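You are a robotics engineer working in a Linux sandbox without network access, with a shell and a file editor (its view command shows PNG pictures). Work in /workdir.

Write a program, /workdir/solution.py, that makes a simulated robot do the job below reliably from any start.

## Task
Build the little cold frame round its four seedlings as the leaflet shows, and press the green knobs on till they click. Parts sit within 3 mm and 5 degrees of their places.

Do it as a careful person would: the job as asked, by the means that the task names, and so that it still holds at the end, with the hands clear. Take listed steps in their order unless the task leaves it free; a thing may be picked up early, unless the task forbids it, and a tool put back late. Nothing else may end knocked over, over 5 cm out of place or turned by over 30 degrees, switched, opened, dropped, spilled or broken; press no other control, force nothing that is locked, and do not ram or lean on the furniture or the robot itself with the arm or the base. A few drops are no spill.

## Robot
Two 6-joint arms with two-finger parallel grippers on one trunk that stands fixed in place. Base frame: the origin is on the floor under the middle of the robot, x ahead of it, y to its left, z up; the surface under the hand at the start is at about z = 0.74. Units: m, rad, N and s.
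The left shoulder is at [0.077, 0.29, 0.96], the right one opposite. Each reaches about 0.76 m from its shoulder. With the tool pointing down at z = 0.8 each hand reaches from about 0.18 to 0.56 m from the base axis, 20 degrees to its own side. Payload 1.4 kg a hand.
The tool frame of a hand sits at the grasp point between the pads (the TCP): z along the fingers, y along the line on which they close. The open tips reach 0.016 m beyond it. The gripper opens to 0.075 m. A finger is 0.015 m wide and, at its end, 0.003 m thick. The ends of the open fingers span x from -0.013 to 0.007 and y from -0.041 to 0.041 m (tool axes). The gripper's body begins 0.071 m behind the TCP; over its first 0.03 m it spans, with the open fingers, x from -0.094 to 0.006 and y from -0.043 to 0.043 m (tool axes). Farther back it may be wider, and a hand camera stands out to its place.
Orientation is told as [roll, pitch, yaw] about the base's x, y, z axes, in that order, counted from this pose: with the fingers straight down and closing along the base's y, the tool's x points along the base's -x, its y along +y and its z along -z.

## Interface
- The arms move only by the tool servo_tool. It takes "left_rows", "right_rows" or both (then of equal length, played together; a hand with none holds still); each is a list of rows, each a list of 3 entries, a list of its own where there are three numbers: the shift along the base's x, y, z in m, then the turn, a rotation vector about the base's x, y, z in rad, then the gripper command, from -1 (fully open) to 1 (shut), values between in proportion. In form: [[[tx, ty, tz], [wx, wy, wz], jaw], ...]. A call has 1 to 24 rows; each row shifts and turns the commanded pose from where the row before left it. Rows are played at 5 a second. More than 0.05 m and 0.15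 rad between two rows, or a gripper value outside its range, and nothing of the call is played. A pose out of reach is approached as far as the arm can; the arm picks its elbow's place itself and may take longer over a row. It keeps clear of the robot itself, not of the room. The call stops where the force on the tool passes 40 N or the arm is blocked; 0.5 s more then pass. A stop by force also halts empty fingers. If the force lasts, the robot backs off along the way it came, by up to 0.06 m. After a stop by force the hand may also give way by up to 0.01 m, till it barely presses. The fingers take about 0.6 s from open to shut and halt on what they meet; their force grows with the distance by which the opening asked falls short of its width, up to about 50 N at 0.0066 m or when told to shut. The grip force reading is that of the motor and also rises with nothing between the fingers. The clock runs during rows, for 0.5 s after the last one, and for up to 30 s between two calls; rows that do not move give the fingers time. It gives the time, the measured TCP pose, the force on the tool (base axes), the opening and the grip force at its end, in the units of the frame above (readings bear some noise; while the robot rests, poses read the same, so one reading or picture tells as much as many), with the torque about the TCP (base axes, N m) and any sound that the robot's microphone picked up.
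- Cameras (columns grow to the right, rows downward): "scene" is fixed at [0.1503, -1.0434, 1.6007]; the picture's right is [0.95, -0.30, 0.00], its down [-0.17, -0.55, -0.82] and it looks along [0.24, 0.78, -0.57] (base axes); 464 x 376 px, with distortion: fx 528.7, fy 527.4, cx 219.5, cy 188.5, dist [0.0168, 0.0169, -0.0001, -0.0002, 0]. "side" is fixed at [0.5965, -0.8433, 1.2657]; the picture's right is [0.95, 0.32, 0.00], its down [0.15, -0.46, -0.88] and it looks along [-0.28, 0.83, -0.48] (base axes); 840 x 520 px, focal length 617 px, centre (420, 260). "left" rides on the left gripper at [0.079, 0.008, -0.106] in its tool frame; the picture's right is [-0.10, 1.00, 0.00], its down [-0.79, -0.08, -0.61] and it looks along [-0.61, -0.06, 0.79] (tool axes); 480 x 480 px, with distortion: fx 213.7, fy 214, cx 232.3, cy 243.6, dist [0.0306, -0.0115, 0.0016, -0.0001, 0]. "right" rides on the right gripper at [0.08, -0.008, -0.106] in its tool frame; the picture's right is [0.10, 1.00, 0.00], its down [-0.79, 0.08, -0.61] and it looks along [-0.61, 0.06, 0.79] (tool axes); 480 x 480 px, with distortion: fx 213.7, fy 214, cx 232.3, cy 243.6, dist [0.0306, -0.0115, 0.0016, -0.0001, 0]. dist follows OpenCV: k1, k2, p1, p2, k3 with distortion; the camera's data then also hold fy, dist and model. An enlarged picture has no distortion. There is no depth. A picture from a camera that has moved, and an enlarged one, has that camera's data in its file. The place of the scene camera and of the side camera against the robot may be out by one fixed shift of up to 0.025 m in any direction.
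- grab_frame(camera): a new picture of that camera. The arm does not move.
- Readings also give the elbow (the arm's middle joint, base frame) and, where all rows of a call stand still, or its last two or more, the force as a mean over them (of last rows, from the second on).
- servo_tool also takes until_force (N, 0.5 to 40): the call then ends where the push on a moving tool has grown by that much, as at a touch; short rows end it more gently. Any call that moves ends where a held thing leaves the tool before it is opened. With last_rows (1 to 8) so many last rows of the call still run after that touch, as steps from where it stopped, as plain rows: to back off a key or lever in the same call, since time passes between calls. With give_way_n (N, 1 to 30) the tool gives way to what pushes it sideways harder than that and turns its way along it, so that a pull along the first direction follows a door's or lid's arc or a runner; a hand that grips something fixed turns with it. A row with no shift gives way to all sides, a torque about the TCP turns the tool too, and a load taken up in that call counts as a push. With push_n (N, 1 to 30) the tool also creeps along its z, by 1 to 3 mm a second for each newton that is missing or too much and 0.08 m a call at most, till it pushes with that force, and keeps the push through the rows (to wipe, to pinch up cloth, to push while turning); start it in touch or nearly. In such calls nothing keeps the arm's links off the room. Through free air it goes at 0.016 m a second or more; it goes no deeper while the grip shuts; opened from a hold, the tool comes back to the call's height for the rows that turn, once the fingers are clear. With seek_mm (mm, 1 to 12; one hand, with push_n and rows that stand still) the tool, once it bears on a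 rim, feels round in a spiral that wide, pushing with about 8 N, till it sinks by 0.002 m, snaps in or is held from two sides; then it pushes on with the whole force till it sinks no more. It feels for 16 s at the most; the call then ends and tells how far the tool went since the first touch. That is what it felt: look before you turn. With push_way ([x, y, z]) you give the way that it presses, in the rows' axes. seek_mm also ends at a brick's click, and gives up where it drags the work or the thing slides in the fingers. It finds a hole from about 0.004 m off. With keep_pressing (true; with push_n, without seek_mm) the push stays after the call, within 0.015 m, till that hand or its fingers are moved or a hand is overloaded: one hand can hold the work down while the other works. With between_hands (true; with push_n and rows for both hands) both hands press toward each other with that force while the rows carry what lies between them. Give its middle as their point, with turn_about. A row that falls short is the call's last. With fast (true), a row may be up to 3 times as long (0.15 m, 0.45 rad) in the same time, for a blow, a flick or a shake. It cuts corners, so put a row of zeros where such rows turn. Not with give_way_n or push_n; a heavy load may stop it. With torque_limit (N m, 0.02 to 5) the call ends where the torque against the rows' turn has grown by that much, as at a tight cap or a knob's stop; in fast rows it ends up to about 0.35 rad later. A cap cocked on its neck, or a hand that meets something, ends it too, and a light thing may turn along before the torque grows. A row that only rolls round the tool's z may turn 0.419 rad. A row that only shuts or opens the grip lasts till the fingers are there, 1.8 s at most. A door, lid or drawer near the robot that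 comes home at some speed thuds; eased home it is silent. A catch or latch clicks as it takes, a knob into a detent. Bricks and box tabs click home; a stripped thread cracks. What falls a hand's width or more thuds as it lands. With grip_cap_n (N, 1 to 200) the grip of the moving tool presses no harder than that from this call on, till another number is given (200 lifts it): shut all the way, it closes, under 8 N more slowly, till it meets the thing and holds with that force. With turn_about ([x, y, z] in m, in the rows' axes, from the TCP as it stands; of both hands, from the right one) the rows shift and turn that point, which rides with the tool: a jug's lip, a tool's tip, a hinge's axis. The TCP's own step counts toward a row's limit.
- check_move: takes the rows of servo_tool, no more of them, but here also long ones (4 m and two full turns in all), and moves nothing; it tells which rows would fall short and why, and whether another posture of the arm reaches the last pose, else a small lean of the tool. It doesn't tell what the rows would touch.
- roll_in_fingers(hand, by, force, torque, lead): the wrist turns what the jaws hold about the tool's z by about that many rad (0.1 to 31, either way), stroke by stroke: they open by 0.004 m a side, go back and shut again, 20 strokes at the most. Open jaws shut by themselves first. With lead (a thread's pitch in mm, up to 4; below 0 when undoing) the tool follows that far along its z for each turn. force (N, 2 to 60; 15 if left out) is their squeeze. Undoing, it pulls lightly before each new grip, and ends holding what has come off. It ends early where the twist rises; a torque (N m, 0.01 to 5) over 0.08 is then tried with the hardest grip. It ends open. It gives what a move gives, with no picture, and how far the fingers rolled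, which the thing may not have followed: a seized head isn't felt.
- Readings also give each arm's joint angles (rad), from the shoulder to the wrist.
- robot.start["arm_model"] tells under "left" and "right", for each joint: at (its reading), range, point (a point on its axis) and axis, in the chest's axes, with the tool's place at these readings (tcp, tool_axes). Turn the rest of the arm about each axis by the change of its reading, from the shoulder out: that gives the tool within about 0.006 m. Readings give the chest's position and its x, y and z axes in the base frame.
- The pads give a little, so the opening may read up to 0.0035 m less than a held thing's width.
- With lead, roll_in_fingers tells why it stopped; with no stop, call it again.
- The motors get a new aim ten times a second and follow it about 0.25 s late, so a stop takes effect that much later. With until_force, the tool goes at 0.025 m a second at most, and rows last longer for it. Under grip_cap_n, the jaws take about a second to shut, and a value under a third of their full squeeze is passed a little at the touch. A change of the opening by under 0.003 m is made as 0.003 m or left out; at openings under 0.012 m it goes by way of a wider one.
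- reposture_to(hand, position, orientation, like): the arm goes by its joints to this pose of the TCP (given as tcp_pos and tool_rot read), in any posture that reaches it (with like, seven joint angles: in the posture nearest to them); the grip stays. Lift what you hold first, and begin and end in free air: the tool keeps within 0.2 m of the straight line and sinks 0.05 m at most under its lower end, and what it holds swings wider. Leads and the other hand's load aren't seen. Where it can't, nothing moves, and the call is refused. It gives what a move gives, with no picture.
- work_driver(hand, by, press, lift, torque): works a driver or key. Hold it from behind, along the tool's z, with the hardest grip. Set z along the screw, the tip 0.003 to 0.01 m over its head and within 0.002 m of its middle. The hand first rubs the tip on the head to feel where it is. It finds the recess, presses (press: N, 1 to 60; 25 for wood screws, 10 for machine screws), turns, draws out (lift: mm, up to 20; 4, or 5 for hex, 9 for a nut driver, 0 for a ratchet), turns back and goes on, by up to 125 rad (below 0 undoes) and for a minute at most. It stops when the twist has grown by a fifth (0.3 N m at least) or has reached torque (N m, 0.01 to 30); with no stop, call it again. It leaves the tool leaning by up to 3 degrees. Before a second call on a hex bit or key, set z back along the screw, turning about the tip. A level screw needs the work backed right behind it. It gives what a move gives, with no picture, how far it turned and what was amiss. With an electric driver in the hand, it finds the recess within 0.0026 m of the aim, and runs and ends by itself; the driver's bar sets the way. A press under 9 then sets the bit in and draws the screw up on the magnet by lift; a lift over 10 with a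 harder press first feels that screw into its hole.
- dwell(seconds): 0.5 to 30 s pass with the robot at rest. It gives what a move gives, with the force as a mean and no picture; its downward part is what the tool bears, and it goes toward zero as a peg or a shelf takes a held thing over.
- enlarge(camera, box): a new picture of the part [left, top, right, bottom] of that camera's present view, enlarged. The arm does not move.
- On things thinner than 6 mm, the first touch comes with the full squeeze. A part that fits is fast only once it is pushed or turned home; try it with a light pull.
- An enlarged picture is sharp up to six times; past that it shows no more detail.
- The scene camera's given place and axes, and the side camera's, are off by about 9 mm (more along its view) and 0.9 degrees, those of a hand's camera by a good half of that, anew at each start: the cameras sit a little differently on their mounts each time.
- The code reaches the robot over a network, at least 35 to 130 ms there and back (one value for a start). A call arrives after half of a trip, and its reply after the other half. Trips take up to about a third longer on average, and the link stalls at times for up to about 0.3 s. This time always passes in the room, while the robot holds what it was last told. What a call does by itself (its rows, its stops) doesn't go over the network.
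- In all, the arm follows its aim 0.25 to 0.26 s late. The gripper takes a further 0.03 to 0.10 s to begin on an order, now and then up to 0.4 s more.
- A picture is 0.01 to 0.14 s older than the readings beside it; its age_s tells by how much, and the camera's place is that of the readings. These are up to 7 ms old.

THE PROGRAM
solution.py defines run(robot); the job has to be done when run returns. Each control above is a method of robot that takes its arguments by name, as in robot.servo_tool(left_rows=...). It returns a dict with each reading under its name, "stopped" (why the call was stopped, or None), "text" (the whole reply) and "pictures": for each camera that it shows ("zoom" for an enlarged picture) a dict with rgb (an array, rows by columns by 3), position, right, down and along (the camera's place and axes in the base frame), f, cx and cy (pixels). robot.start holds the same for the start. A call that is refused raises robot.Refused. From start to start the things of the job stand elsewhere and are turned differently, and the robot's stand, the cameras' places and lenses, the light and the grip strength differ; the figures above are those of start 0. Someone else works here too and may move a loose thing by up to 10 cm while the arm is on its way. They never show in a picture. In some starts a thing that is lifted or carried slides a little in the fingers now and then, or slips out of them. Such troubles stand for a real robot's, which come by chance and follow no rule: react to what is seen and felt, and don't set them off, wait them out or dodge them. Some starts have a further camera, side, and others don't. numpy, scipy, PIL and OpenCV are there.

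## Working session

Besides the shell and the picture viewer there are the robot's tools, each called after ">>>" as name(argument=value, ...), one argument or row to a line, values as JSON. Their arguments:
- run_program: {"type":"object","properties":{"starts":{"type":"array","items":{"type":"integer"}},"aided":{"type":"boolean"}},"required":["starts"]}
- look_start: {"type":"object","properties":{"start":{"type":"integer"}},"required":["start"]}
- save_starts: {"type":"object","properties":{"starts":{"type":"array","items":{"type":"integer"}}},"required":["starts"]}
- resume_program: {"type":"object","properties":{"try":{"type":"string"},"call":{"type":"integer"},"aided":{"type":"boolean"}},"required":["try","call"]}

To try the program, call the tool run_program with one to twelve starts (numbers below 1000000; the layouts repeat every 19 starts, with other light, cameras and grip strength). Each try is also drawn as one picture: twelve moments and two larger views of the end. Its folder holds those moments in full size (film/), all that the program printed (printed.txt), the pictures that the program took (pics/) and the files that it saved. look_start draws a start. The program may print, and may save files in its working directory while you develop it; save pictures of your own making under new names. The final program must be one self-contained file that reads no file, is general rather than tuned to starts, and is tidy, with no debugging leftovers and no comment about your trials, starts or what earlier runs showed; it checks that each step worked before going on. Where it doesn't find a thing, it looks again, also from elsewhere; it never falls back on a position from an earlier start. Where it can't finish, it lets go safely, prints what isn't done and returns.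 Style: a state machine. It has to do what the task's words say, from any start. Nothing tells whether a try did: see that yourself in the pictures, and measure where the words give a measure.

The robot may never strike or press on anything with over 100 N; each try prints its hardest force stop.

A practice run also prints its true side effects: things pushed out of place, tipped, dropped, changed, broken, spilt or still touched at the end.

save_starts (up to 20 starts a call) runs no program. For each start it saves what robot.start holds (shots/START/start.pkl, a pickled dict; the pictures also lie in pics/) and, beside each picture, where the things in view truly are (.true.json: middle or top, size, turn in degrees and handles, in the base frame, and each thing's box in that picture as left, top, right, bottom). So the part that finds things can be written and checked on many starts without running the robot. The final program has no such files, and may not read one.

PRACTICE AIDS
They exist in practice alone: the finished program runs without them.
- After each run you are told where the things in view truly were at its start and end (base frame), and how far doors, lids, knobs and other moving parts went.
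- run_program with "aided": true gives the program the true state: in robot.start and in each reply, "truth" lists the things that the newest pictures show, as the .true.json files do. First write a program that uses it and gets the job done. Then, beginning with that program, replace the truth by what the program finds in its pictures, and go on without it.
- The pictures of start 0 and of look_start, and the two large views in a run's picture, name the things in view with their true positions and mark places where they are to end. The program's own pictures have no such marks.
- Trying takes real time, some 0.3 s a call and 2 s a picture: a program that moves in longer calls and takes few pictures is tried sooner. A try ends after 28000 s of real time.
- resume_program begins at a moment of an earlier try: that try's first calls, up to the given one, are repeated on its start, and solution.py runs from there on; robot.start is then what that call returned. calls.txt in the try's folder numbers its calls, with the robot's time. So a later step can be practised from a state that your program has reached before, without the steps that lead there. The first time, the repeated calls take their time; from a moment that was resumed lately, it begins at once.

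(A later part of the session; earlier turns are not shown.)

```bash
cd /workdir; cat src/a_geometry.py src/b_shapes.py
```

```text
import collections
import itertools

import cv2
import numpy as np
from scipy.optimize import least_squares
from scipy.sparse.csgraph import dijkstra
from scipy.spatial import ConvexHull
from scipy.spatial.transform import Rotation

# ----------------------------------------------------------------------------
# Poses: 4 x 4 matrices, single or stacked. Lengths are in metres.
# ----------------------------------------------------------------------------

MM = 0.001
DEG = np.pi / 180
TABLE = 0.74


def shift(x=0.0, y=0.0, z=0.0):
    offset = np.stack(np.broadcast_arrays(x, y, z), -1)
    pose = np.tile(np.eye(4), offset.shape[:-1] + (1, 1))
    pose[..., :3, 3] = offset
    return pose


def turn(axis, angle):
    i, j = {'x': (1, 2), 'y': (2, 0), 'z': (0, 1)}[axis]
    pose = np.tile(np.eye(4), np.shape(angle) + (1, 1))
    pose[..., i, i] = pose[..., j, j] = np.cos(angle)
    pose[..., j, i] = np.sin(angle)
    pose[..., i, j] = -np.sin(angle)
    return pose


def twist(step):
    """The pose that six numbers give: a shift and a rotation vector."""
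    step = np.array(step, float)
    pose = shift(step[..., 0], step[..., 1], step[..., 2])
    pose[..., :3, :3] = Rotation.from_rotvec(step[..., 3:]).as_matrix()
    return pose


def untwist(pose):
    return np.concatenate([pose[..., :3, 3], Rotation.from_matrix(pose[..., :3, :3]).as_rotvec()], -1)


def inverse(pose):
    return np.linalg.inv(pose)


def carry(pose, points):
    return points @ np.swapaxes(pose[..., :3, :3], -1, -2) + pose[..., None, :3, 3]


def step_between(start, end):
    """Shift and rotation vector, both in the world's axes, from one pose to another."""
    step = untwist(end @ inverse(start))
    step[..., :3] = end[..., :3, 3] - start[..., :3, 3]
    return step


def stepped(pose, step):
    moved = twist(step)
    moved[..., :3, :3] = moved[..., :3, :3] @ pose[..., :3, :3]
    moved[..., :3, 3] += pose[..., :3, 3]
    return moved


def norm(vectors):
    return np.linalg.norm(vectors, axis=-1)


def unit(vectors):
    return vectors / (norm(vectors)[..., None] + 1e-12)


def heading(pose):
    return np.arctan2(pose[..., 1, 0], pose[..., 0, 0])


def lean(pose):
    return np.arccos(np.clip(pose[..., 2, 2], -1, 1))


def upright(pose, height):
    return shift(pose[0, 3], pose[1, 3], height) @ turn('z', heading(pose))


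def grid(*axes):
    return np.array(list(itertools.product(*axes)), float)
from a_geometry import *

# ----------------------------------------------------------------------------
# Shapes. They are written down in millimetres.
# ----------------------------------------------------------------------------

ANY, PINE, PALE, GREEN, BLACK = (0, 0, 0), (1, 1, 0), (0, 0, 1), (-1, 0, 0), (-1, -1, -1)


def block(x, y, z):
    """Corners of a box; each argument is a half size or a range."""
    return grid(*[(-a, a) if np.isscalar(a) else a for a in (x, y, z)])


def ring(radius, z, x=0.0, y=0.0, count=12):
    angle = np.arange(count) * 2 * np.pi / count
    return np.stack([x + radius * np.cos(angle), y + radius * np.sin(angle), z + 0 * angle], 1)


def drum(*profile, x=0.0):
    return np.vstack([ring(radius, z, x) for z, radius in profile])


def oblong(half_x, half_y, z, x=0.0, y=0.0):
    return np.array([(x + a * half_x, y + b * half_y, z) for a, b in ((-1, -1), (1, -1), (1, 1), (-1, 1))])


def line(start, end, tint=ANY, spacing=4.0):
    """Edge samples: place, direction, and the colour that grows toward the left of the edge."""
    start, end = np.array(start, float), np.array(end, float)
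    length = norm(end - start)
    count = max(1, round(length / spacing))
    along = 0.5 + ((np.arange(count) + 0.5) / count - 0.5) * max(0.0, 1 - 1 / length)
    places = (start + along[:, None] * (end - start)) * MM
    return np.hstack([places, np.tile(np.r_[unit(end - start), tint], (count, 1))])


def outline(corners, tint=ANY, spacing=4.0):
    return np.vstack([line(a, b, tint, spacing) for a, b in zip(corners, np.roll(corners, -1, 0))])


def circle(radius, z, x=0.0, y=0.0, tint=ANY, count=24):
    along = np.cross((0, 0, 1), ring(1, 0, count=count))
    return np.hstack([ring(radius, z, x, y, count) * MM, along, np.tile(tint, (count, 1))])


def uprights(corners, height, spacing=4.0):
    return np.vstack([line(corner, corner + np.array([0, 0, height]), ANY, spacing) for corner in corners])


def skin(corners, spacing):
    """Points spread over the surface of a convex solid."""
    points = []
    for triangle in corners[ConvexHull(corners).simplices]:
        count = int(norm(triangle - np.roll(triangle, 1, 0)).max() / spacing * 1.5) + 1
        shares = grid(range(count + 1), range(count + 1))
        shares = shares[shares.sum(1) <= count] / count
        points.append(triangle[0] + shares @ (triangle[1:] - triangle[0]))
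    points = np.vstack([corners] + points)
    kept = np.unique(np.round(points / spacing), axis=0, return_index=True)[1]
    return points[np.union1d(kept, np.arange(len(corners)))]


class Shape:
    """Convex solids for collisions and shadows, edges for fitting, colour marks for searching.

    cones: (z0, r0, z1, r1) and balls: (z, r), both on the z axis, give edges that depend on the eye.
    marks: (colour map, weight, points); symmetry: the turn that leaves the look unchanged, 0 for any.
    """

    def __init__(self, solids, edges=(), cones=(), balls=(), marks=(), symmetry=np.pi, spacing=10.0):
        self.solids = [np.array(corners, float) * MM for corners in solids]
        faces = [np.unique(ConvexHull(corners).equations.round(6), axis=0) for corners in self.solids]
        self.planes = np.stack([np.resize(f, (max(map(len, faces)), 4)) for f in faces])
        self.skin = np.vstack([skin(corners, spacing * MM) for corners in self.solids])
        self.centre = (self.skin.min(0) + self.skin.max(0)) / 2
        self.radius = norm(self.skin - self.centre).max()
        self.edges = np.vstack([np.zeros((0, 9)), *edges])
        self.cones, self.balls = np.array(cones) * MM, np.array(balls) * MM
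        self.marks = [(name, weight, np.array(points, float) * MM) for name, weight, points in marks]
        self.symmetry = symmetry

    def edges_from(self, eye):
        edges = [self.edges]
        for z0, r0, z1, r1 in self.cones:
            share, side = grid(np.linspace(0.1, 0.9, max(3, int((z1 - z0) / 0.0025))), (-1, 1)).T
            z, radius, slope = z0 + share * (z1 - z0), r0 + share * (r1 - r0), (r0 - r1) / (z1 - z0)
            cosine = (radius + slope * (z - eye[2])) / (norm(eye[:2]) + 1e-6)
            angle = np.arctan2(eye[1], eye[0]) + side * np.arccos(cosine.clip(-1, 1))
            places = np.stack([radius * np.cos(angle), radius * np.sin(angle), z], 1)
            along = unit(np.cross(np.stack([np.cos(angle), np.sin(angle), slope + 0 * z], 1), places - eye))
            edges.append(np.hstack([places, along, 0 * along])[abs(cosine) < 0.95])
        for z, radius in self.balls:
            toward = eye - (0, 0, z)
            sine = radius / norm(toward)
            across = unit(np.cross(toward, (0.01, 0.02, 1)))
            outward = ring(1, 0, count=36) @ np.stack([across, np.cross(unit(toward), across), 0 * across])
            places = (0, 0, z) + radius * (sine * unit(toward) + np.sqrt(1 - sine ** 2) * outward)
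            edges.append(np.hstack([places, np.cross(unit(toward), outward), np.tile(GREEN, (36, 1))]))
        return np.vstack(edges)

    def distance(self, points):
        """Distance of points in the shape's frame from it; too small off the corners, below 0 inside."""
        heights = points @ self.planes[..., :3].reshape(-1, 3).T + self.planes[..., 3].ravel()
        return heights.reshape(points.shape[:-1] + self.planes.shape[:2]).max(-1).min(-1)

    def hides(self, points, eye, margin):
        """Which points the shape, grown by the margin, hides from the eye."""
        normals, offsets = self.planes[..., :3], self.planes[..., 3] - margin
        height = np.einsum('nk,spk->nsp', points, normals) + offsets
        rate = normals @ eye + offsets - height
        crossing = -height / np.where(rate == 0, 1e-12, rate)
        enter = np.where(rate < 0, crossing, 0).max(-1).clip(0, None)
        leave = np.where(rate >= 0, crossing, 1).min(-1).clip(None, 1)
        return (enter < leave).any(-1)


CORNERS = [(95, 65), (-95, 65), (-95, -65), (95, -65)]
WELLS = [(42, 30), (-42, 30), (-42, -30), (42, -30)]
POST_HOLES = [-84, -28, 28, 84]
PANE_SLOTS = [-60, -20, 20, 60]
BOARD, POST_HEIGHT, PEG_TOP, TENON, FRAME_HEIGHT, PANE_HEIGHT = 22.0, 91.5, 119.0, 15.0, 16.0, 91.0
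WELL_DEPTH, SLOT_FLOOR, LEDGE = 7.0, 6.0, 10.3


def border(half_x, half_y, z):
    return outline(oblong(half_x, half_y, z), spacing=25)[:, :3] / MM


def base_shape():
    """The origin is in the middle of the top face."""
    edges = [outline(oblong(115, 85, 0), PINE)]
    edges += [outline(oblong(7.3, 7.3, 0, x, y)[::-1], PINE, 2.5) for x, y in CORNERS]
    edges += [circle(19.4, 0, x, y) for x, y in WELLS]
    marks = [('pine', 1, border(105, 75, 0)), ('pine', -1, border(130, 100, 0))]
    return Shape([block(115, 85, (-BOARD, 0))], edges, marks=marks, spacing=15)


def pot_shape():
    edges = [circle(23, 42.5, count=36), circle(20.9, 42.5, count=36), circle(17.2, 0, count=36)]
    marks = [('leaf', 1, ring(4, 62, count=4)), ('dark', 0.5, ring(12, 38, count=6)), ('dark', 0.3, ring(8, 14, count=4))]
    solids = [drum((0, 17.2), (42.5, 23)), drum((52, 3), (62, 17), (72, 10))]
    return Shape(solids, edges, cones=[(0, 17.2, 42.5, 23)], marks=marks, symmetry=0, spacing=8)


def post_shape():
    """The origin is at the shoulder; the grooves face +x and +y."""
    section = np.array([(-11, -11), (11, -11), (11, -2.65), (6, -2.65), (6, 2.65), (11, 2.65), (11, 11),
                        (2.65, 11), (2.65, 6), (-2.65, 6), (-2.65, 11), (-11, 11)])
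    foot = np.c_[section, np.zeros(12)]
    edges = [outline(foot + (0, 0, POST_HEIGHT), ANY, 2), uprights(foot[[0, 1, 2, 5, 6, 7, 10, 11]], POST_HEIGHT, 6)]
    edges += [line(foot[k], foot[(k + 1) % 12], ANY, 2) for k in (0, 1, 5, 6, 10, 11)]
    edges += [outline(oblong(7, 7, 2 - TENON), ANY, 2), uprights(oblong(7, 7, 2 - TENON), TENON - 2, 2)]
    solids = [block(11, 11, (0, POST_HEIGHT)), block(7, 7, (2 - TENON, 0)),
              drum((POST_HEIGHT, 4), (PEG_TOP - 2, 4), (PEG_TOP, 2))]
    return Shape(solids, edges, cones=[(POST_HEIGHT, 4, PEG_TOP - 2, 4)], symmetry=2 * np.pi, spacing=7)


def pane_shape(length):
    """The origin is in the middle of the lower edge, which runs along x. Only the two strips are opaque."""
    edges, strips = [], [(1.5, 7.5), (PANE_HEIGHT - 7.5, PANE_HEIGHT - 1.5)]
    for low, high in strips:
        for z in (low, high):
            corners = oblong(length / 2, 2.1, z)
            edges += [line(corners[k], corners[(k + 1) % 4], ANY, 1.2 if k % 2 else 6) for k in range(4)]
        edges.append(uprights(oblong(length / 2, 2.1, low), high - low, 2))
    shape = Shape([block(length / 2, 2.1, (0, PANE_HEIGHT))], edges, spacing=8)
    shape.opaque = Shape([block(length / 2, 2.1, strip) for strip in strips])
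    return shape


def frame_shape():
    edges = [outline(oblong(110, 80, FRAME_HEIGHT), PALE)]
    edges += [circle(4.6, FRAME_HEIGHT, x, y, BLACK, 12) for x, y in CORNERS]
    edges += [outline(oblong(36.5, 52, FRAME_HEIGHT, x)) for x in (-44.5, 44.5)]
    rails = [(110, (-80, -52)), (110, (52, 80)), ((-110, -81), 52), ((81, 110), 52), (8, 52)]
    solids = [block(x, y, (0, FRAME_HEIGHT)) for x, y in rails]
    solids += [block(x, y, (0, 10.3)) for x, y in [(81, (-52, -47)), (81, (47, 52)), ((-81, -76), 47), ((76, 81), 47), (13, 47)]]
    marks = [('pale', 1, np.vstack([border(100, 70, 16), grid([0], (-30, 0, 30), [16])])),
             ('pale', -0.5, border(126, 96, 8)), ('pale', -0.5, grid((-45, 45), (-20, 0, 20), [5]))]
    return Shape(solids, edges, marks=marks, spacing=12)


def knob_shape():
    marks = [('knob', 1, np.vstack([ring(4, 16, count=4), [(0, 0, 8)]])), ('knob', -1, ring(24, 14, count=8))]
    solids = [drum((0, 8), (11, 8)), drum((10, 7.5), (16.5, 10), (24, 6.5))]
    return Shape(solids, [circle(8, 0)], [(0, 8, 10, 8)], [(16.5, 10)], marks, symmetry=0, spacing=6)


def lid_shape():
    edges = [outline(oblong(35.5, 51, 4), PALE, 3), outline(oblong(29.2, 44.7, 4)[::-1], PALE, 3)]
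    marks = [('pale', 1, border(31, 46.5, 4)), ('pale', -0.7, border(44, 60, 2)), ('pale', -0.3, [(0, 0, 26)])]
    solids = [block(35.5, 51, (0, 4)), drum((4, 5), (20, 5)), drum((20, 8), (25, 10), (31, 6))]
    return Shape(solids, edges, marks=marks)


def post_rack_shape():
    """The posts stand in a row along y."""
    edges = [outline(oblong(28, 110, BOARD)), outline(oblong(28, 110, 0))]
    marks = [('pale', 1, grid([0], POST_HOLES, (45, 75, 105))), ('dark', 0.7, border(21, 103, BOARD)),
             ('pale', -0.3, grid([0], (-120, -56, 0, 56, 120), [105]))]
    return Shape([block(28, 110, (0, BOARD))], edges, marks=marks, spacing=15)


def pane_rack_shape():
    """The slots run along x; the long panes stand toward +y."""
    edges = [outline(oblong(56, 75, BOARD)), outline(oblong(56, 75, 0))]
    panes = np.vstack([grid(np.linspace(-1, 1, 4) * (80 if y > 0 else 50), [y], (30, 90)) for y in PANE_SLOTS])
    marks = [('pale', 1, panes), ('pale', -0.7, np.vstack([border(105, 85, 90), grid((-80, 80), [-55], (30, 90))])),
             ('dark', 0.3, border(50, 70, 12))]
    return Shape([block(56, 75, (0, BOARD))], edges, marks=marks, symmetry=2 * np.pi, spacing=15)


def leaflet_shape():
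    """The origin is in the middle of the lower edge; the sheet leans back toward +x."""
    def on_sheet(points):
        return carry(turn('y', -60 * DEG), np.array(points, float))

    sheet = on_sheet(oblong(148, 208, 0, x=148))
    marks = [('pale', 1, on_sheet(grid((20, 60, 130), (-195, -100, 0, 100, 195), [0]))),
             ('pale', -0.5, grid((-25, -10), (-180, -90, 0, 90, 180), [0])),
             ('pale', -0.3, on_sheet(grid((10, 30), (-235, 235), [0])))]
    return Shape([np.vstack([sheet, oblong(90, 208, 0, x=90)])], [outline(sheet, ANY, 10)], marks=marks,
                 symmetry=2 * np.pi, spacing=60)


SHAPES = {'base': base_shape(), 'pot': pot_shape(), 'post': post_shape(), 'long pane': pane_shape(177),
          'short pane': pane_shape(117), 'frame': frame_shape(), 'knob': knob_shape(), 'lid': lid_shape(),
          'post rack': post_rack_shape(), 'pane rack': pane_rack_shape(), 'leaflet': leaflet_shape()}


class Node:
    """Has a pose, and may ride on a parent node at an offset."""

    def __init__(self, offset, parent=None):
        self.offset, self.parent = offset, parent

    @property
    def pose(self):
        return self.offset if self.parent is None else self.parent.pose @ self.offset

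    def ride(self, parent):
        self.offset, self.parent = self.pose if parent is None else inverse(parent.pose) @ self.pose, parent

    def rides_on(self, node):
        return self is node or (self.parent is not None and self.parent.rides_on(node))


class Thing(Node):
    def __init__(self, kind, offset, parent=None, shape=None):
        super().__init__(offset, parent)
        self.kind, self.shape = kind, shape or SHAPES[kind]

    def middle(self):
        return carry(self.pose, self.shape.centre[None])[0]

    def corners(self):
        return carry(self.pose, np.vstack(self.shape.solids))

    def hides(self, points, eye):
        inward = inverse(self.pose)
        return self.shape.hides(carry(inward, points), carry(inward, eye[None])[0], 0.5 * MM)


def clearance(movers, things, table=True, enough=0.04):
    """For each of the movers' stacked poses the least distance from the table and the things, exact up to enough."""
    points = np.concatenate([carry(mover.pose, mover.shape.skin) for mover in movers], -2)
    least = np.minimum(points[..., 2].min(-1) - TABLE * table, enough)
    for thing in things:
        corners = thing.corners()
        rows, columns = np.nonzero(points[..., 2] < corners[:, 2].max() + enough)
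        low = points[rows, columns]
        near = ((low > corners.min(0) - enough) & (low < corners.max(0) + enough)).all(1)
        if near.any():
            np.minimum.at(least, rows[near], thing.shape.distance(carry(inverse(thing.pose), low[near])))
    return least
```

```bash
cd /workdir; cat src/c_vision.py
```

```text
from b_shapes import *

# ----------------------------------------------------------------------------
# Vision: a colour search finds things, an edge fit measures them.
# ----------------------------------------------------------------------------

WORK_AREA = (0.18, 0.84, -0.6, 0.68)
CELL = 4 * MM


def camera_pose(picture):
    pose = shift(*picture['position'])
    pose[:3, :3] = Rotation.from_matrix(np.transpose([picture[k] for k in ('right', 'down', 'along')])).as_matrix()
    return pose


def project(picture, pose, points):
    """Pixels and depths of points in the world, for a camera at the pose."""
    seen = carry(inverse(pose), points)
    depth = np.maximum(seen[..., 2], 0.005)
    return seen[..., :2] / depth[..., None] * picture['f'] + (picture['cx'], picture['cy']), depth


def lookup(image, pixels):
    flat = pixels.reshape(len(pixels), -1, 2).astype(np.float32)
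    values = cv2.remap(image, flat, None, cv2.INTER_LINEAR, borderMode=cv2.BORDER_REPLICATE)
    return values.reshape(pixels.shape[:-1] + image.shape[2:])


def ramp(values, low, high):
    return np.clip((values - low) / (high - low), 0, 1)


class View(Node):
    """A picture, its camera's pose, and the part of it that the robot's solids (screens) leave clear."""

    def __init__(self, picture, mount, hand=None, screens=(), table_colour=None):
        super().__init__(mount, hand)
        self.picture, self.table_colour = picture, table_colour
        self.rgb = picture['rgb'].astype(np.float32)
        self.maps = None
        self.clear = np.zeros(self.rgb.shape[:2], np.float32)
        self.clear[3:-3, 3:-3] = 1
        for corners in screens:
            pixels, depth = self.project(corners)
            if depth.max() > 0.02:
                cv2.fillConvexPoly(self.clear, cv2.convexHull(pixels.astype(np.int32)), 0)
        self.clear = cv2.erode(self.clear, np.ones((5, 5), np.uint8))

    def project(self, points):
        return project(self.picture, self.pose, points)

    def colours(self):
        """Warmth, greenness and brightness."""
        red, green, blue = np.moveaxis(np.log(cv2.GaussianBlur(self.rgb, (0, 0), 0.9) + 6), 2, 0)
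        return np.dstack([red - blue, green - (red + blue) / 2, (red + green + blue) / 3])

    def measure_table(self):
        pixels = self.project(grid(np.arange(0.25, 0.7, 0.01), np.arange(-0.45, 0.5, 0.01), [TABLE]))[0]
        colours = lookup(self.colours(), pixels)[lookup(self.clear, pixels) > 0.5]
        wood = colours[colours[:, 0] > np.percentile(colours[:, 0], 70) - 0.15]
        self.table_colour = np.median(wood, 0)

    def colour_map(self, name):
        if self.maps is None:
            warm, green, light = np.moveaxis(self.colours() - self.table_colour.astype(np.float32), 2, 0)
            cold, plant = ramp(warm, -0.1, -0.3), ramp(green, 0.13, 0.25)
            self.maps = {'pale': cold * (1 - plant) * ramp(light, -0.8, -0.4), 'dark': ramp(light, -0.25, -0.6),
                         'pine': ramp(green, 0.02, 0.055) * ramp(warm, -0.3, -0.12) * ramp(light, -0.4, -0.1) * (1 - plant),
                         'knob': plant * ramp(warm, -0.2, -0.4), 'leaf': plant * ramp(warm, -0.4, -0.2)}
        return self.maps[name]


def search(shape, views, area=WORK_AREA, level=TABLE, count=4):
    """Upright poses at which the shape's colour marks match the views, the best first, with their scores."""
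    pad = int(max(norm(points[:, :2]).max() for _, _, points in shape.marks) / CELL) + 2
    xs, ys = [np.arange(low - pad * CELL, high + pad * CELL, CELL) for low, high in (area[:2], area[2:])]
    plane = np.dstack([*np.meshgrid(xs, ys, indexing='ij'), np.zeros((len(xs), len(ys)))])
    layers = {}
    for name, z in {(name, z) for name, _, points in shape.marks for z in points[:, 2]}:
        total, weight = 0.0, 1e-3
        for view in views:
            pixels, depth = view.project(plane + (0, 0, level + z))
            trust = lookup(view.clear, pixels) * (0.4 / np.maximum(depth, 0.2)).astype(np.float32)
            total, weight = total + trust * lookup(view.colour_map(name), pixels), weight + trust
        layers[name, z] = total / weight
    yaws = np.arange(0, shape.symmetry, 6 * DEG) if shape.symmetry else [0.0]
    scores = np.zeros((len(yaws), len(xs) - 2 * pad, len(ys) - 2 * pad), np.float32)
    for score, yaw in zip(scores, yaws):
        for name, weight, points in shape.marks:
            for (i, j), z in zip(np.round(carry(turn('z', yaw), points)[:, :2] / CELL).astype(int) + pad, points[:, 2]):
                score += layers[name, z][i:i + score.shape[0], j:j + score.shape[1]] * (weight / len(points))
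    scores /= sum(weight for _, weight, _ in shape.marks if weight > 0)
    found, apart = [], int(min(shape.radius, 0.04) / CELL) + 1
    for _ in range(count):
        k, i, j = np.unravel_index(scores.argmax(), scores.shape)
        found.append((shift(xs[i + pad], ys[j + pad], level) @ turn('z', yaws[k]), float(scores[k, i, j])))
        scores[:, max(i - apart, 0):i + apart, max(j - apart, 0):j + apart] = -1
    return found


def spread(x=0.0, y=0.0, z=0.0, roll=0.0, pitch=0.0, yaw=0.0, about=None):
    """How far a pose may be off (mm and degrees), along and about the axes of a frame in the thing."""
    sizes = np.array([x * MM, y * MM, z * MM, roll * DEG, pitch * DEG, yaw * DEG])
    axes, pivot = (np.eye(3), np.zeros(3)) if about is None else (about[:3, :3], about[:3, 3])
    columns = np.block([[axes, np.cross(pivot, axes.T).T], [np.zeros((3, 3)), axes]])
    return (columns * sizes)[:, sizes > 0]


def visible_edges(thing, view, others):
    """The thing's edge samples that nothing hides in the view."""
    eye = view.pose[:3, 3]
    own_eye = carry(inverse(thing.pose), eye[None])[0]
    edges = thing.shape.edges_from(own_eye)
    edges = edges[~getattr(thing.shape, 'opaque', thing.shape).hides(edges[:, :3], own_eye, -0.25 * MM)]
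    places = carry(thing.pose, edges[:, :3])
    shown = lookup(view.clear, view.project(places)[0]) > 0.5
    rays = unit(places - eye)
    for other in others:
        centre = other.middle() - eye
        near = shown & (norm(np.cross(rays, centre)) < other.shape.radius + 0.002)
        if other is not thing and near.any():
            shown[near] = ~other.hides(places[near] - 0.002 * rays[near], eye)
    return edges[shown]


class Probe:
    """The edges that a view shows across a thing's edge samples, and how a change of pose moves the samples."""

    def __init__(self, thing, view, edges):
        local = inverse(view.pose) @ thing.pose
        points, along = carry(local, edges[:, :3]), edges[:, 3:6] @ local[:3, :3].T
        depth, focal = np.maximum(points[:, 2:], 0.005), view.picture['f']
        flat = points[:, :2] / depth
        self.tangent = unit(along[:, :2] - flat * along[:, 2:])
        self.normal = self.tangent[:, ::-1] * (1, -1)
        self.pixels = flat * focal + (view.picture['cx'], view.picture['cy'])
        self.pull = np.hstack([self.normal, -(self.normal * flat).sum(1, keepdims=True)]) * focal / depth
        self.thing, self.view, self.points, self.tints = thing, view, points, edges[:, 6:]

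    def jacobian(self, node):
        local = inverse(node.pose) @ self.view.pose
        pull = self.pull @ local[:3, :3].T * (self.thing.rides_on(node) - self.view.rides_on(node))
        return np.hstack([pull, np.cross(carry(local, self.points), pull)])

    def scan(self, half):
        """Offsets (pixels) of the edges within half a width, and their strengths from 0 to 1."""
        offsets = np.arange(-half - 1, half + 1.01, 0.5)
        across = self.pixels[:, None] + offsets[:, None] * self.normal[:, None]
        profile = sum(lookup(self.view.rgb, across + k * self.tangent[:, None]) for k in (-1.5, -0.5, 0.5, 1.5)) / 4
        slope = profile[:, 2:] - profile[:, :-2]
        size = norm(slope) * (np.einsum('nkc,nc->nk', slope, self.tints) >= 0)
        size = cv2.GaussianBlur(size, (5, 1), 1.0)
        before, middle, after = size[:, :-2], size[:, 1:-1], size[:, 2:]
        peak = (middle > before) & (middle >= after)
        exact = offsets[2:-2] + peak * 0.25 * (before - after) / np.minimum(before - 2 * middle + after, -1e-6)
        contrast = middle / (profile[:, 2:-2].mean(2) + 40)
        return exact, peak * ramp(contrast, 0.015, 0.1)


def attract(jacobian, trust, offsets, strengths, start, steps, widths):
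    """Draws each of the trial steps toward the nearest edges. Gives the best one, and how well each sample lies on an edge."""
    rows, middle = np.arange(len(jacobian)), (offsets.shape[1] - 1) / 2
    pairs = (jacobian[:, :, None] * jacobian[:, None]).reshape(len(rows), -1)
    for width in widths:
        bell = np.exp(-0.5 * (np.arange(-int(6 * width), int(6 * width) + 1) / (2 * width)) ** 2)[None]
        pull, aim = [cv2.filter2D(table, -1, bell, borderType=cv2.BORDER_CONSTANT)
                     for table in (strengths.astype(float), strengths * offsets)]
        for _ in range(3):
            bins = np.round(2 * steps @ jacobian.T + middle).astype(int).clip(0, offsets.shape[1] - 1)
            support = pull[rows, bins].clip(1e-6, None)
            weights = support / (support + 0.3) * trust / (0.35 * width) ** 2
            normal = (weights @ pairs).reshape(len(steps), len(start), -1) + np.eye(len(start))
            slope = (weights * aim[rows, bins] / support) @ jacobian - start
            steps = np.linalg.solve(normal, slope[..., None])[..., 0]
    best = (support.clip(0, 1) @ trust - 0.08 * norm(steps + start) ** 2).argmax()
    return steps[best], support[best].clip(0, 1)


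def fit(freedoms, things, views, others=()):
    """Moves nodes within their freedoms till the things' edges match the views. Gives each thing's matching share."""
    owners = np.repeat(range(len(freedoms)), [freedom.shape[1] for freedom in freedoms.values()])
    amounts, random = np.zeros(len(owners)), np.random.default_rng(0)
    for boldness, count in ((1.0, 100), (0.2, 20), (0.0, 1)):
        seen = [(thing, view, visible_edges(thing, view, others)) for thing in things for view in views]
        probes = [Probe(*sighting) for sighting in seen if len(sighting[2]) >= 8]
        if not probes:
            return np.zeros(len(things))
        jacobian = np.block([[probe.jacobian(node) @ freedom for node, freedom in freedoms.items()] for probe in probes])
        sizes = np.array([len(probe.pixels) for probe in probes])
        doubt = min(boldness * np.percentile(norm(jacobian), 80), 25.0)
        offsets, strengths = [np.vstack(part) for part in zip(*[probe.scan(int(2.5 * doubt) + 4) for probe in probes])]
        trust, step = np.repeat(20 / np.maximum(sizes, 60), sizes), 0 * amounts
        widths = np.geomspace(max(doubt / 4, 1.0), 1.0 if boldness else 0.7, 3)
        for owner in range(len(freedoms) if boldness else 1):
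            steps = np.where(owners == owner, random.normal(0, 1.1 * boldness, (count, len(owners))), step)
            steps[0] = step
            step, support = attract(jacobian, trust, offsets, strengths, amounts, steps, widths)
        for owner, (node, freedom) in enumerate(freedoms.items()):
            node.offset = node.offset @ twist(freedom @ step[owners == owner])
        amounts += step
    sampled = np.repeat([things.index(probe.thing) for probe in probes], sizes)
    return np.bincount(sampled, support, len(things)) / np.bincount(sampled, None, len(things)).clip(40, None)
```

```bash
cd /workdir; cat src/d_arm.py
```

```text
from c_vision import *

# ----------------------------------------------------------------------------
# The arms: kinematics, solids and motion.
# ----------------------------------------------------------------------------

UPPER_ARM, FOREARM, WRIST, ELBOW_BEND = 0.264, 0.2522, 0.0739, 0.2402
FINGER_TIP = shift(0.044, 0, 0.1664)
LOWER = np.array([-2.583, -1.536, 0.035, -1.536, 0.035, -2.059])
UPPER = np.array([3.019, 2.059, 3.054, 1.536, 3.107, 2.059])
DOWN = turn('y', np.pi)
SHOULDER = shift(z=0.96)
OPEN = 0.075
RUN_UP, TAKE_UP = 10 * MM, np.array([0.02, 0.008, 0.008, 0.012, 0.02, 0.025])

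FINGER_SECTIONS = [((-8, 7), 3, 16), ((-23, 8), 5, -2), ((-40, 10), 8, -20), ((-58, 11), 14, -35),
                   ((-92, 13), 18, -49), ((-92, 13), 18, -62)]
FINGER = Shape([np.vstack([grid(x, (0, y), [z]) for x, y, z in pair]) for pair in zip(FINGER_SECTIONS, FINGER_SECTIONS[1:])],
               [line((5.95, 2.88, 13), (5.9, 5.6, -2), ANY, 1), line((3, 0, 14.2), (-4, 0, 14.2), ANY, 1),
                line((-7.14, 0, 12), (-17.8, 0, 0), ANY, 1), line((4.55, 1.2, 16), (4.55, 1.9, 16), ANY, 0.15)], spacing=7)
FINGER.opaque = Shape([block(1, 1, (-61, -60))])
PALM = Shape([block((-94, 12), 48, (-95, -53)), drum((-190, 31), (-95, 31), x=-44), block((-14, 70), 12, (-112, -100)),
              carry(shift(79, 0, -106) @ turn('y', -0.66), block(12, 20, 12))], spacing=14)
LINKS = [Shape([block(40, 40, (-40, 300))], spacing=40), Shape([block(42, 36, (-30, 280))], spacing=25),
         Shape([block((-92, 36), 36, (-30, 108))], spacing=20)]


def chain(side, joints):
    """Poses of the upper arm, the forearm, the wrist and the tool. The side is 1 on the right and -1 on the left."""
    q = np.moveaxis(joints, -1, 0)
    upper = shift(0.06, -0.3 * side) @ SHOULDER @ turn('z', side * q[0]) @ shift(0.02) @ turn('y', q[1])
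    fore = upper @ shift(z=UPPER_ARM) @ turn('y', q[2] - ELBOW_BEND)
    wrist = fore @ shift(z=FOREARM) @ turn('y', q[3] + ELBOW_BEND)
    return upper, fore, wrist, wrist @ shift(z=WRIST) @ turn('x', side * (q[4] - np.pi / 2)) @ turn('z', side * q[5]) @ FINGER_TIP


def solve(side, tool):
    """Joint angles for a pose of the tool, and by how much the arm could stretch farther."""
    hand = inverse(shift(0.06, -0.3 * side) @ SHOULDER) @ tool @ inverse(FINGER_TIP)
    swing = np.arctan2(hand[..., 1, 3], hand[..., 0, 3])
    hand = turn('z', -swing) @ hand
    sway, pitch = -np.arcsin(hand[..., 1, 2].clip(-1, 1)), np.arctan2(hand[..., 0, 2], hand[..., 2, 2]) % (2 * np.pi)
    roll = heading(turn('x', -sway) @ turn('y', -pitch) @ hand)
    out, up = hand[..., 0, 3] - 0.02 - WRIST * np.sin(pitch), hand[..., 2, 3] - WRIST * np.cos(pitch)
    span = np.hypot(out, up)
    elbow = np.arccos(((span ** 2 - UPPER_ARM ** 2 - FOREARM ** 2) / (2 * UPPER_ARM * FOREARM)).clip(-1, 1))
    lift = np.arctan2(out, up) - np.arctan2(FOREARM * np.sin(elbow), UPPER_ARM + FOREARM * np.cos(elbow))
    joints = [side * swing, lift, elbow + ELBOW_BEND, pitch - lift - elbow - ELBOW_BEND, side * sway + np.pi / 2, side * roll]
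    return np.stack(joints, -1), UPPER_ARM + FOREARM - span


def hand_pose(point, bearing, tilt):
    """The tool at the point, leaning from the vertical so that the fingers point toward the bearing."""
    return shift(*np.moveaxis(np.asarray(point), -1, 0)) @ turn('z', bearing) @ turn('y', -tilt) @ DOWN


def finger_poses(opening):
    return shift(y=opening / 2), shift(y=-opening / 2) @ np.diag([1.0, -1.0, 1.0, 1.0])


STAND = Thing('stand', np.eye(4), shape=Shape([block((-170, 167), 440, (810, 862)), block((-75, 0), 40, (860, 1600)),
                                               block((10, 110), (250, 350), (860, 1000)),
                                               block((10, 110), (-350, -250), (860, 1000))], spacing=200))

# What the readings leave out: joint offsets, the joints' give under the hand's weight, the seat of the
# camera, and the seat of the arm.
OFFSETS, GIVE, CAMERA_SEAT, ARM_SEAT = slice(0, 6), slice(6, 10), slice(10, 16), slice(16, 21)
ERROR_SIZES = np.array([0.02, 0.02, 0.02, 0.035, 0.025, 0.035] + [0.02] * 4 + [0.005] * 3 + [0.008] * 3
                       + [0.005, 0.003, 0.01, 0.01, 0.01])


def levers(side, joints):
    """How far the hand's weight hangs out from each of the four joints that bear it."""
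    upper, fore, wrist, tool = chain(side, joints)
    weight = (tool @ shift(-0.04, 0, -0.1))[..., :3, 3]
    pivots = [(upper, 1), (fore, 1), (wrist, 1), (wrist @ shift(z=WRIST), 0)]
    return np.stack([np.cross(pose[..., :3, axis], weight - pose[..., :3, 3])[..., 2] * (-1 if axis else -side)
                     for pose, axis in pivots], -1)


class Arm:
    """One arm. Joints and poses are the true ones, as far as the calibration knows, unless named as read.

    The hand is a node at the tool, made anew after each move; views and the held thing ride on it.
    """

    def __init__(self, robot, name):
        self.robot, self.name, self.side = robot, name, 1 if name == 'right' else -1
        self.reading, self.errors = robot.start, np.zeros(len(ERROR_SIZES))
        self.lens = {key: robot.start['pictures'][name][key] for key in ('f', 'cx', 'cy')}
        self.size = robot.start['pictures'][name]['rgb'].shape[0]
        self.command = chain(self.side, self.read_joints())[3]
        self.given_mount = inverse(self.command) @ camera_pose(robot.start['pictures'][name])
        self.opening, self.table_colour, self.held = self.read('width'), None, None
        self.postures = self.sample_postures()
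        self.renew_hand()

    def read(self, key):
        return self.reading[f'{self.name}_{key}']

    def read_joints(self):
        return np.delete(self.read('joint angles'), 2)

    def bend(self, joints, errors):
        sag = levers(self.side, joints) * errors[GIVE]
        return errors[OFFSETS] + np.insert(sag, [0, 4], 0, axis=-1)

    @staticmethod
    def seat(errors):
        return SHOULDER @ twist([*errors[ARM_SEAT], 0]) @ inverse(SHOULDER)

    def tool_at(self, read_joints, errors):
        return self.seat(errors) @ chain(self.side, read_joints + self.bend(read_joints, errors))[3]

    def mount_at(self, errors):
        return self.given_mount @ twist(errors[CAMERA_SEAT])

    @property
    def joints(self):
        return self.read_joints() + self.bend(self.read_joints(), self.errors)

    @property
    def mount(self):
        return self.mount_at(self.errors)

    def renew_hand(self):
        self.hand = Node(self.frames(self.joints)[3])
        if self.held:
            self.held.parent = self.hand

    def frames(self, joints):
        return [self.seat(self.errors) @ pose for pose in chain(self.side, joints)]

    def as_read(self, joints):
        return joints - self.bend(joints - self.errors[OFFSETS], self.errors)

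    def slack(self, joints):
        """The least angle left to a joint's stop or to the stretched elbow."""
        aim = self.as_read(joints)
        return np.minimum(np.minimum(aim - LOWER, UPPER - aim).min(-1), (aim[..., 2] - ELBOW_BEND) / 2 - 0.05)

    def posture(self, tool):
        """Joints for a pose of the tool, and their slack, which is below 0 where the pose is out of reach."""
        joints, spare = solve(self.side, inverse(self.seat(self.errors)) @ tool)
        return joints, np.where(spare > 0, self.slack(joints), spare - 0.1)

    def sample_postures(self):
        """A stock of postures over the table to choose viewpoints from."""
        draw = np.random.default_rng(0).uniform((-1.2, 0.18, 0.83, -2.1, -0.3, -0.6), (1.4, 0.6, 1.16, 2.1, 0.9, 0.6), (40000, 6))
        swing, radius, height, bearing, tilt, sway = draw.T
        swing = swing * self.side
        points = np.stack([0.06 + radius * np.cos(swing), radius * np.sin(swing) - 0.3 * self.side, height], 1)
        joints, slack = self.posture(hand_pose(points, swing + bearing, tilt) @ turn('x', sway))
        return joints[(slack > 0.12) & (points[:, 0] > 0.22) & (abs(points[:, 1]) < 0.5)]

    def cameras(self, postures):
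        return self.frames(postures)[3] @ self.mount

    def in_sight(self, postures, points):
        """For each posture and point: whether the camera has it clear of the fingers, and how far away it is."""
        cameras = self.cameras(postures)
        pixels = project(self.lens, cameras, points)[0] / self.size
        limit = np.clip(0.42 + 0.9 * (abs(pixels[..., 0] - 0.5) - 0.15), 0.42, 0.6)
        shown = (abs(pixels[..., 0] - 0.5) < 0.46) & (pixels[..., 1] > 0.04) & (pixels[..., 1] < limit)
        return shown, norm(points - cameras[:, None, :3, 3])

    def parts(self, joints=None, opening=None):
        """The fingers, the palm and the links, as things."""
        *links, tool = self.frames(self.joints if joints is None else joints)
        fingers = finger_poses(max(self.read('width'), self.opening) if opening is None else opening)
        return ([Thing('finger', tool @ pose, shape=FINGER) for pose in fingers] + [Thing('palm', tool, shape=PALM)]
                + [Thing('link', pose, shape=shape) for pose, shape in zip(links, LINKS)])

    def call(self, control, **arguments):
        self.reading = getattr(self.robot, control)(**arguments)
        self.renew_hand()
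        return self.reading

    def play(self, aims, speed=1.0, **options):
        """Leads the commanded pose through the aims. Tells why the arm stopped, if it did."""
        jaw = float(np.clip(1 - 2 * self.opening / OPEN, -1, 1))
        rows, passed = [], []
        for aim in aims:
            step = step_between(self.command, aim)
            count = int(max(norm(step[:3]) / 0.049, norm(step[3:]) / 0.147) / speed) + 1
            rows += [[(step[:3] / count).tolist(), (step[3:] / count).tolist(), jaw]] * count
            passed.extend(stepped(self.command, np.linspace(0, 1, 200)[:, None] * step))
            self.command = aim
        for first in range(0, len(rows), 24):
            stop = self.call('servo_tool', **{f'{self.name}_rows': rows[first:first + 24]}, **options)['stopped']
            if stop:
                apart = step_between(np.array(passed), chain(self.side, self.read_joints())[3])
                self.command = passed[np.argmin(norm(apart * (1, 1, 1, 0.1, 0.1, 0.1)))]
                return stop
        return None

    def swing(self, legs):
        """Straight moves of the joints from posture to posture."""
        stations = [solve(self.side, self.command)[0], *self.as_read(np.array(legs))]
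        aims = []
        for start, end in zip(stations, stations[1:]):
            poses = chain(self.side, np.linspace(start, end, 200))[3]
            steps = step_between(poses[:-1], poses[1:])
            rows = np.cumsum(np.maximum(norm(steps[:, :3]) / 0.044, norm(steps[:, 3:]) / 0.132))
            cuts = np.searchsorted(rows, np.linspace(0, rows[-1], int(rows[-1]) + 2)[1:-1])
            aims += [*poses[cuts + 1], poses[-1], poses[-1]]
        return self.play(aims[:-1])

    def approach(self, command, rise, **options):
        """Comes down on the commanded pose along a run-up that takes up the slack of every joint the same way each time."""
        high = shift(z=rise) @ command
        start, end = solve(self.side, np.stack([shift(z=RUN_UP) @ high, command]))[0]
        run_up = chain(self.side, start - np.where(end - start > -0.003, 1, -1) * TAKE_UP)[3]
        if self.command[2, 3] < high[2, 3] - 0.003:
            return self.play([shift(z=high[2, 3] - self.command[2, 3]) @ self.command, run_up, high, command], 0.6, **options)
        return self.play([run_up, high, command], 0.6, **options)

    def rise(self, height, **options):
        return self.play([shift(z=height) @ self.command], 0.5, **options)

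    def snap(self, points, margin):
        """A picture without distortion from the hand's camera, enlarged to the points and a margin in pixels."""
        low, high = np.zeros(2), np.full(2, float(self.size))
        if points is not None:
            pixels = project(self.lens, self.hand.pose @ self.mount, points)[0].clip(0, self.size)
            half = np.clip(np.ptp(pixels, axis=0).max() / 2 + margin, 50, self.size / 2)
            middle = np.clip((pixels.min(0) + pixels.max(0)) / 2, half, self.size - half)
            low, high = middle - half, middle + half
        return self.robot.enlarge(camera=self.name, box=[int(v) for v in (*low, *high)])['pictures']['zoom']

    def grip(self, opening, **options):
        self.opening = opening
        self.play([self.command], **options)

    def room(self, joints, obstacles, table=True):
        """How far the hand, the wrist, the forearm and the held thing keep from the obstacles."""
        parts = self.parts(joints)
        if self.held:
            parts.append(Thing(self.held.kind, parts[2].pose @ self.held.offset))
        return clearance(parts[:3] + parts[4:], obstacles, table)

    def route(self, goal, obstacles, margin=0.015):
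        """The shortest chain of straight joint moves to the goal that keeps clear, or None."""
        ends, weights = np.stack([self.joints, goal]), np.array([3, 3, 2, 1.3, 1, 0.7])
        tight = self.room(ends, obstacles)

        def clear(path):
            away = norm(self.frames(path)[3][:, None, :3, 3] - self.frames(ends)[3][:, :3, 3])
            needed = np.minimum((tight - 0.002 + 0.15 * away).min(1), margin)
            level = self.held is None or lean(self.frames(path)[3] @ self.held.offset) < max(25 * DEG, lean(self.held.pose) + 0.1)
            return (self.room(path, obstacles) >= needed) & level

        def passable(start, end):
            count = int(norm((end - start) * weights) / 0.1) + 3
            path = np.linspace(start, end, count)
            return all(clear(path[k::4]).all() for k in (2, 0, 1, 3) if k < count)

        if passable(*ends):
            return [goal]
        random = np.random.default_rng(0)
        for scatter in (0.06, 0.15, 0.3):
            blend = random.uniform(-0.3, 1.3, (150, 1)).clip(0, 1)
            nodes = ends[0] + blend * (ends[1] - ends[0]) + random.normal(0, scatter, (150, 6)) / weights * 2
            nodes[:, 1:3] -= random.uniform(0, 0.25 + scatter, (150, 2)) * (1, 0.5)
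            nodes = nodes[self.slack(nodes) > 0.02]
            nodes = np.vstack([ends, nodes[clear(nodes)][:60]])
            lengths, checked = norm((nodes[:, None] - nodes) * weights) + 0.5, {(0, 1): False}
            lengths[0, 1] = np.inf
            while len(checked) < 150:
                before = dijkstra(lengths, indices=0, return_predecessors=True)[1]
                order = [1]
                while order[0] > 0:
                    order.insert(0, before[order[0]])
                if order[0] < 0:
                    break
                for leg in zip(order, order[1:]):
                    if leg not in checked:
                        checked[leg] = passable(*nodes[list(leg)])
                    if not checked[leg]:
                        lengths[leg] = np.inf
                        break
                else:
                    return list(nodes[order[1:]])
        return None
```

```bash
cd /workdir; cat src/e_bench.py
```

```text
from d_arm import *

# ----------------------------------------------------------------------------
# The bench: both arms, the things on the table, and ways to look at them.
# ----------------------------------------------------------------------------

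PARKED = np.array([-0.5, 0.0, 1.55, 1.4, np.pi / 2, -0.5])
UNSEEN = Thing('unseen', np.eye(4), shape=Shape([
    block((170, 900), 800, (740, 890)),
    np.vstack([block((520, 900), 800, [740] * 2), block((670, 900), 800, [1000] * 2)])], spacing=400))
FINGER_TIPS = np.array([[0.004, OPEN / 2, 0.012], [0.004, -OPEN / 2, 0.012]])
HAND_DOUBT = spread(1.5, 1.5, 1.0, 0.3, 0.3, 0.3, about=shift(0.05, 0, -0.1))

# For each kind that stands on the table: how many there are, and the least score of a match.
STOCK = {'leaflet': (1, 0.6), 'base': (1, 0.6), 'frame': (1, 0.7), 'post rack': (1, 0.55), 'pane rack': (1, 0.5),
         'lid': (2, 0.72), 'pot': (4, 0.55), 'knob': (4, 0.3)}


class Trouble(Exception):
    """A step did not work."""


class Bench:
    def __init__(self, robot):
        self.arms = [Arm(robot, 'left'), Arm(robot, 'right')]
        self.things = [UNSEEN]
        self.base = None

    def all(self, kind):
        return [thing for thing in self.things if thing.kind == kind]

    def riders(self, node):
        return [thing for thing in self.things if thing.rides_on(node)]

    def other(self, arm):
        return self.arms[arm is self.arms[0]]

    def obstacles(self, arm):
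        return [thing for thing in self.things if thing is not arm.held] + [STAND] + self.other(arm).parts()

    # Getting about.

    def travel(self, arm, joints):
        legs = arm.route(joints, self.obstacles(arm))
        if legs is None and self.park(self.other(arm)):
            legs = arm.route(joints, self.obstacles(arm))
        if legs is None:
            raise Trouble(f'the {arm.name} arm finds no clear way')
        stop = arm.swing(legs)
        if stop:
            raise Trouble(f'the {arm.name} arm was stopped on its way: {stop}')

    def park(self, arm):
        """Takes the arm out of the way if it can. Tells whether it moved."""
        legs = abs(arm.joints - PARKED).max() > 0.15 and arm.route(PARKED, self.obstacles(arm))
        return bool(legs) and not arm.swing(legs)

    def make_way(self, arm, postures):
        if arm.room(postures, self.other(arm).parts(), table=False).min() < 0.03:
            self.park(self.other(arm))

    def tour(self, arm, postures):
        """Takes the arm to each of the postures, always to the nearest one next."""
        left = list(postures)
        while left:
            self.travel(arm, left.pop(int(np.argmin(norm(np.array(left) - arm.joints)))))
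            yield

    # Looking.

    def look(self, arm, points=None, margin=12):
        """A view from the arm's camera, enlarged to the points."""
        parts = arm.parts()[:3] + self.other(arm).parts()
        screens = [carry(part.pose, solid) for part in parts for solid in part.shape.solids[:2 if part is parts[2] else None]]
        view = View(arm.snap(points, margin), arm.mount, arm.hand, screens, arm.table_colour)
        if points is None and arm.table_colour is None:
            view.measure_table()
            arm.table_colour = view.table_colour
        return view

    def first_clear(self, arm, postures, costs, points=None):
        """The cheapest of the postures in which the arm has room, and from which the other arm leaves the points in view."""
        order = np.argsort(costs)[:np.isfinite(costs).sum()]
        screens = [] if points is None else self.other(arm).parts()[2:]
        for first in range(0, min(len(order), 1500), 20):
            batch = order[first:first + 20]
            for k in batch[arm.room(postures[batch], self.obstacles(arm)) > 0.025]:
                eye = arm.cameras(postures[k])[:3, 3]
                if sum(screen.hides(points, eye).mean() for screen in screens) < 0.15:
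                    return k
        raise Trouble(f'the {arm.name} arm finds no place to look from')

    def cover(self, arm, points, count):
        """Postures that together show the points from near by, each from several places."""
        postures = arm.postures[arm.frames(arm.postures)[3][:, 2, 3] > 0.98]
        shown, distance = arm.in_sight(postures, points)
        eyes, chosen = arm.cameras(postures)[:, :3, 3], []
        steepness = (eyes[:, 2:] - points[:, 2]) / distance
        worth, need = shown * ramp(distance, 0.8, 0.5) * ramp(steepness, 0.45, 0.8), np.ones(len(points))
        for _ in range(count):
            fresh = np.all([norm(eyes - eyes[k]) > 0.1 for k in chosen], axis=0)
            chosen.append(self.first_clear(arm, postures, -(worth @ need) * fresh))
            need *= 1 - 0.6 * worth[chosen[-1]]
        return postures[chosen]

    def watch(self, arm, points, elevation=50 * DEG, across=None):
        """Takes the arm to where it sees the points well, obliquely to the direction across."""
        postures = np.vstack([arm.joints, arm.postures])
        shown, distance = arm.in_sight(postures, points)
        sights = unit(arm.cameras(postures)[:, :3, 3] - points.mean(0))
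        costs = 20 * (1 - shown.mean(1)) + distance.mean(1).clip(0.22, None) / 0.08 + 0.3 * norm(postures - arm.joints)
        costs += ((np.arcsin(sights[:, 2]) - elevation) / (15 * DEG)) ** 2
        if across is not None:
            costs += 4 * (abs(unit(sights[:, :2]) @ unit(across[:2])) - 0.4) ** 2
        costs[0] -= 1.0
        best = self.first_clear(arm, postures, costs, points)
        if best:
            self.travel(arm, postures[best])

    def nearer_arm(self, point):
        return self.arms[int(point[1] < 0)]

    # Calibration.

    def sight_fingers(self, arm):
        """Where the tips of the open fingers are in the camera's frame."""
        arm.grip(OPEN)
        view = View(arm.snap(carry(arm.hand.pose, block((-10, 7), 42, (-15, 16)) * MM), 12), arm.mount, arm.hand)
        fingers = [Thing('finger', pose, arm.hand, FINGER) for pose in finger_poses(OPEN)]
        for size in (1.0, 0.3):
            shares = fit({view: size * spread(3, 3, 3, 0.5, 0.5, 0.5)}, fingers, [view])
        return carry(inverse(view.offset), FINGER_TIPS) if shares.min() > 0.5 else None

    def sight_base(self, view):
        """The base's pose as a view from an arm that is not yet calibrated has it, or None."""
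        found = search(SHAPES['base'], [view], level=TABLE + BOARD * MM, count=1)[0][0]
        for yaw in (0, 90, 12, -12, 45, -45):
            base = Thing('base', found @ turn('z', yaw * DEG))
            ray = unit((inverse(base.pose) @ view.pose)[:3, 3])
            if fit({base: np.c_[spread(8, 8, 8, 3, 3, 4), np.r_[0.03 * ray, 0, 0, 0]]}, [base], [view]) > 0.75:
                fit({base: spread(5, 5, 5, 2, 2, 2)}, [base], [view])
                return base.pose
        return None

    def varied_postures(self, arm, count):
        """Postures that show the whole base and differ as much as they can."""
        shown, distance = arm.in_sight(arm.postures, self.base.corners())
        steep = arm.cameras(arm.postures)[:, 2, 3] - TABLE > 0.55 * distance.mean(1)
        postures = arm.postures[shown.all(1) & steep & (distance.mean(1) < 0.5)]
        apart, chosen = norm(postures - postures.mean(0)), []
        for _ in range(count):
            chosen.append(postures[self.first_clear(arm, postures, -apart)])
            apart = np.min([norm((postures - joints) * (2, 2, 2, 2, 2, 0.7)) for joints in chosen], axis=0)
        return chosen

    def calibrate(self, sightings, tips):
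        """Finds the arms' errors and the base's place. Gives the misfit of each sighting.

        sightings: (arm, read joints, the base in the camera); tips: for each arm, its finger tips in the camera.
        """
        def unpack(values):
            errors = dict(zip(self.arms, values[3:].reshape(2, -1) * ERROR_SIZES))
            return shift(*values[:2], TABLE + BOARD * MM) @ turn('z', values[2]), errors

        def misfits(values):
            base, errors = unpack(values)
            poses = [arm.tool_at(joints, errors[arm]) @ arm.mount_at(errors[arm]) @ seen for arm, joints, seen in sightings]
            of_base = untwist(inverse(base) @ np.array(poses)) / ([0.8 * MM] * 3 + [0.15 * DEG] * 3)
            of_tips = [(carry(arm.mount_at(errors[arm]), seen) - FINGER_TIPS) / (0.2 * MM) for arm, seen in tips.items()]
            return np.r_[of_base.ravel(), np.ravel(of_tips), values[3:]]

        start = np.r_[self.base.pose[:2, 3], heading(self.base.pose), np.ravel([arm.errors / ERROR_SIZES for arm in self.arms])]
        solution = least_squares(misfits, start, loss='soft_l1', f_scale=2.5, x_scale='jac')
        self.base.offset, errors = unpack(solution.x)
        for arm in self.arms:
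            arm.errors = errors[arm]
            arm.renew_hand()
        return norm(solution.fun[:6 * len(sightings)].reshape(-1, 6))

    # Finding things.

    def spot(self, kind, views, area=WORK_AREA):
        """Adds the things of the kind that the views show and that are missing from the known ones."""
        count, least = STOCK[kind]
        for pose, score in search(SHAPES[kind], views, area, TABLE + BOARD * MM * (kind == 'base'), count + 2):
            known = self.all(kind)
            if score > least and len(known) < count and all(norm((pose - thing.pose)[:2, 3]) > 0.025 for thing in known):
                thing = Thing(kind, pose)
                fit({thing: spread(4, 4, yaw=4 * bool(thing.shape.symmetry))}, [thing], views, self.things)
                self.things.append(thing)

    def face_post(self, post, views):
        """Turns the post so that its grooves are where the views show them. Gives the share that matches."""
        trials = [Thing('post', post.offset @ turn('z', k * 90 * DEG), post.parent) for k in range(4)]
        others = [thing for thing in self.things if thing is not post]
        shares = [fit({trial: spread(2, 2, 0.7, 0.3, 0.3, 2)}, [trial], views, others)[0] for trial in trials]
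        post.offset = trials[np.argmax(shares)].offset
        return max(shares)

    def fill_rack(self, rack):
        """Looks at a rack from near by and adds the parts that stand in it."""
        if rack.kind == 'post rack':
            parts = [Thing('post', shift(0, y * MM, BOARD * MM), rack) for y in POST_HOLES]
        else:
            parts = [Thing('long pane' if y > 0 else 'short pane', shift(0, y * MM, SLOT_FLOOR * MM), rack) for y in PANE_SLOTS]
        self.things += parts
        points = np.vstack([part.corners() for part in parts + [rack]])
        arm = self.nearer_arm(points.mean(0))
        self.watch(arm, points[::max(1, len(points) // 30)], 60 * DEG)
        view = self.look(arm, points)
        fit({rack: spread(4, 4, 1, yaw=3)}, [rack], [view], self.things)
        for part in parts:
            if part.kind == 'post':
                share = self.face_post(part, [view])
            else:
                share = fit({part: spread(3, 1, 0.5, 2, 0.2, 0.7)}, [part], [view], self.things)[0]
            if share < 0.25:
                self.things.remove(part)
```

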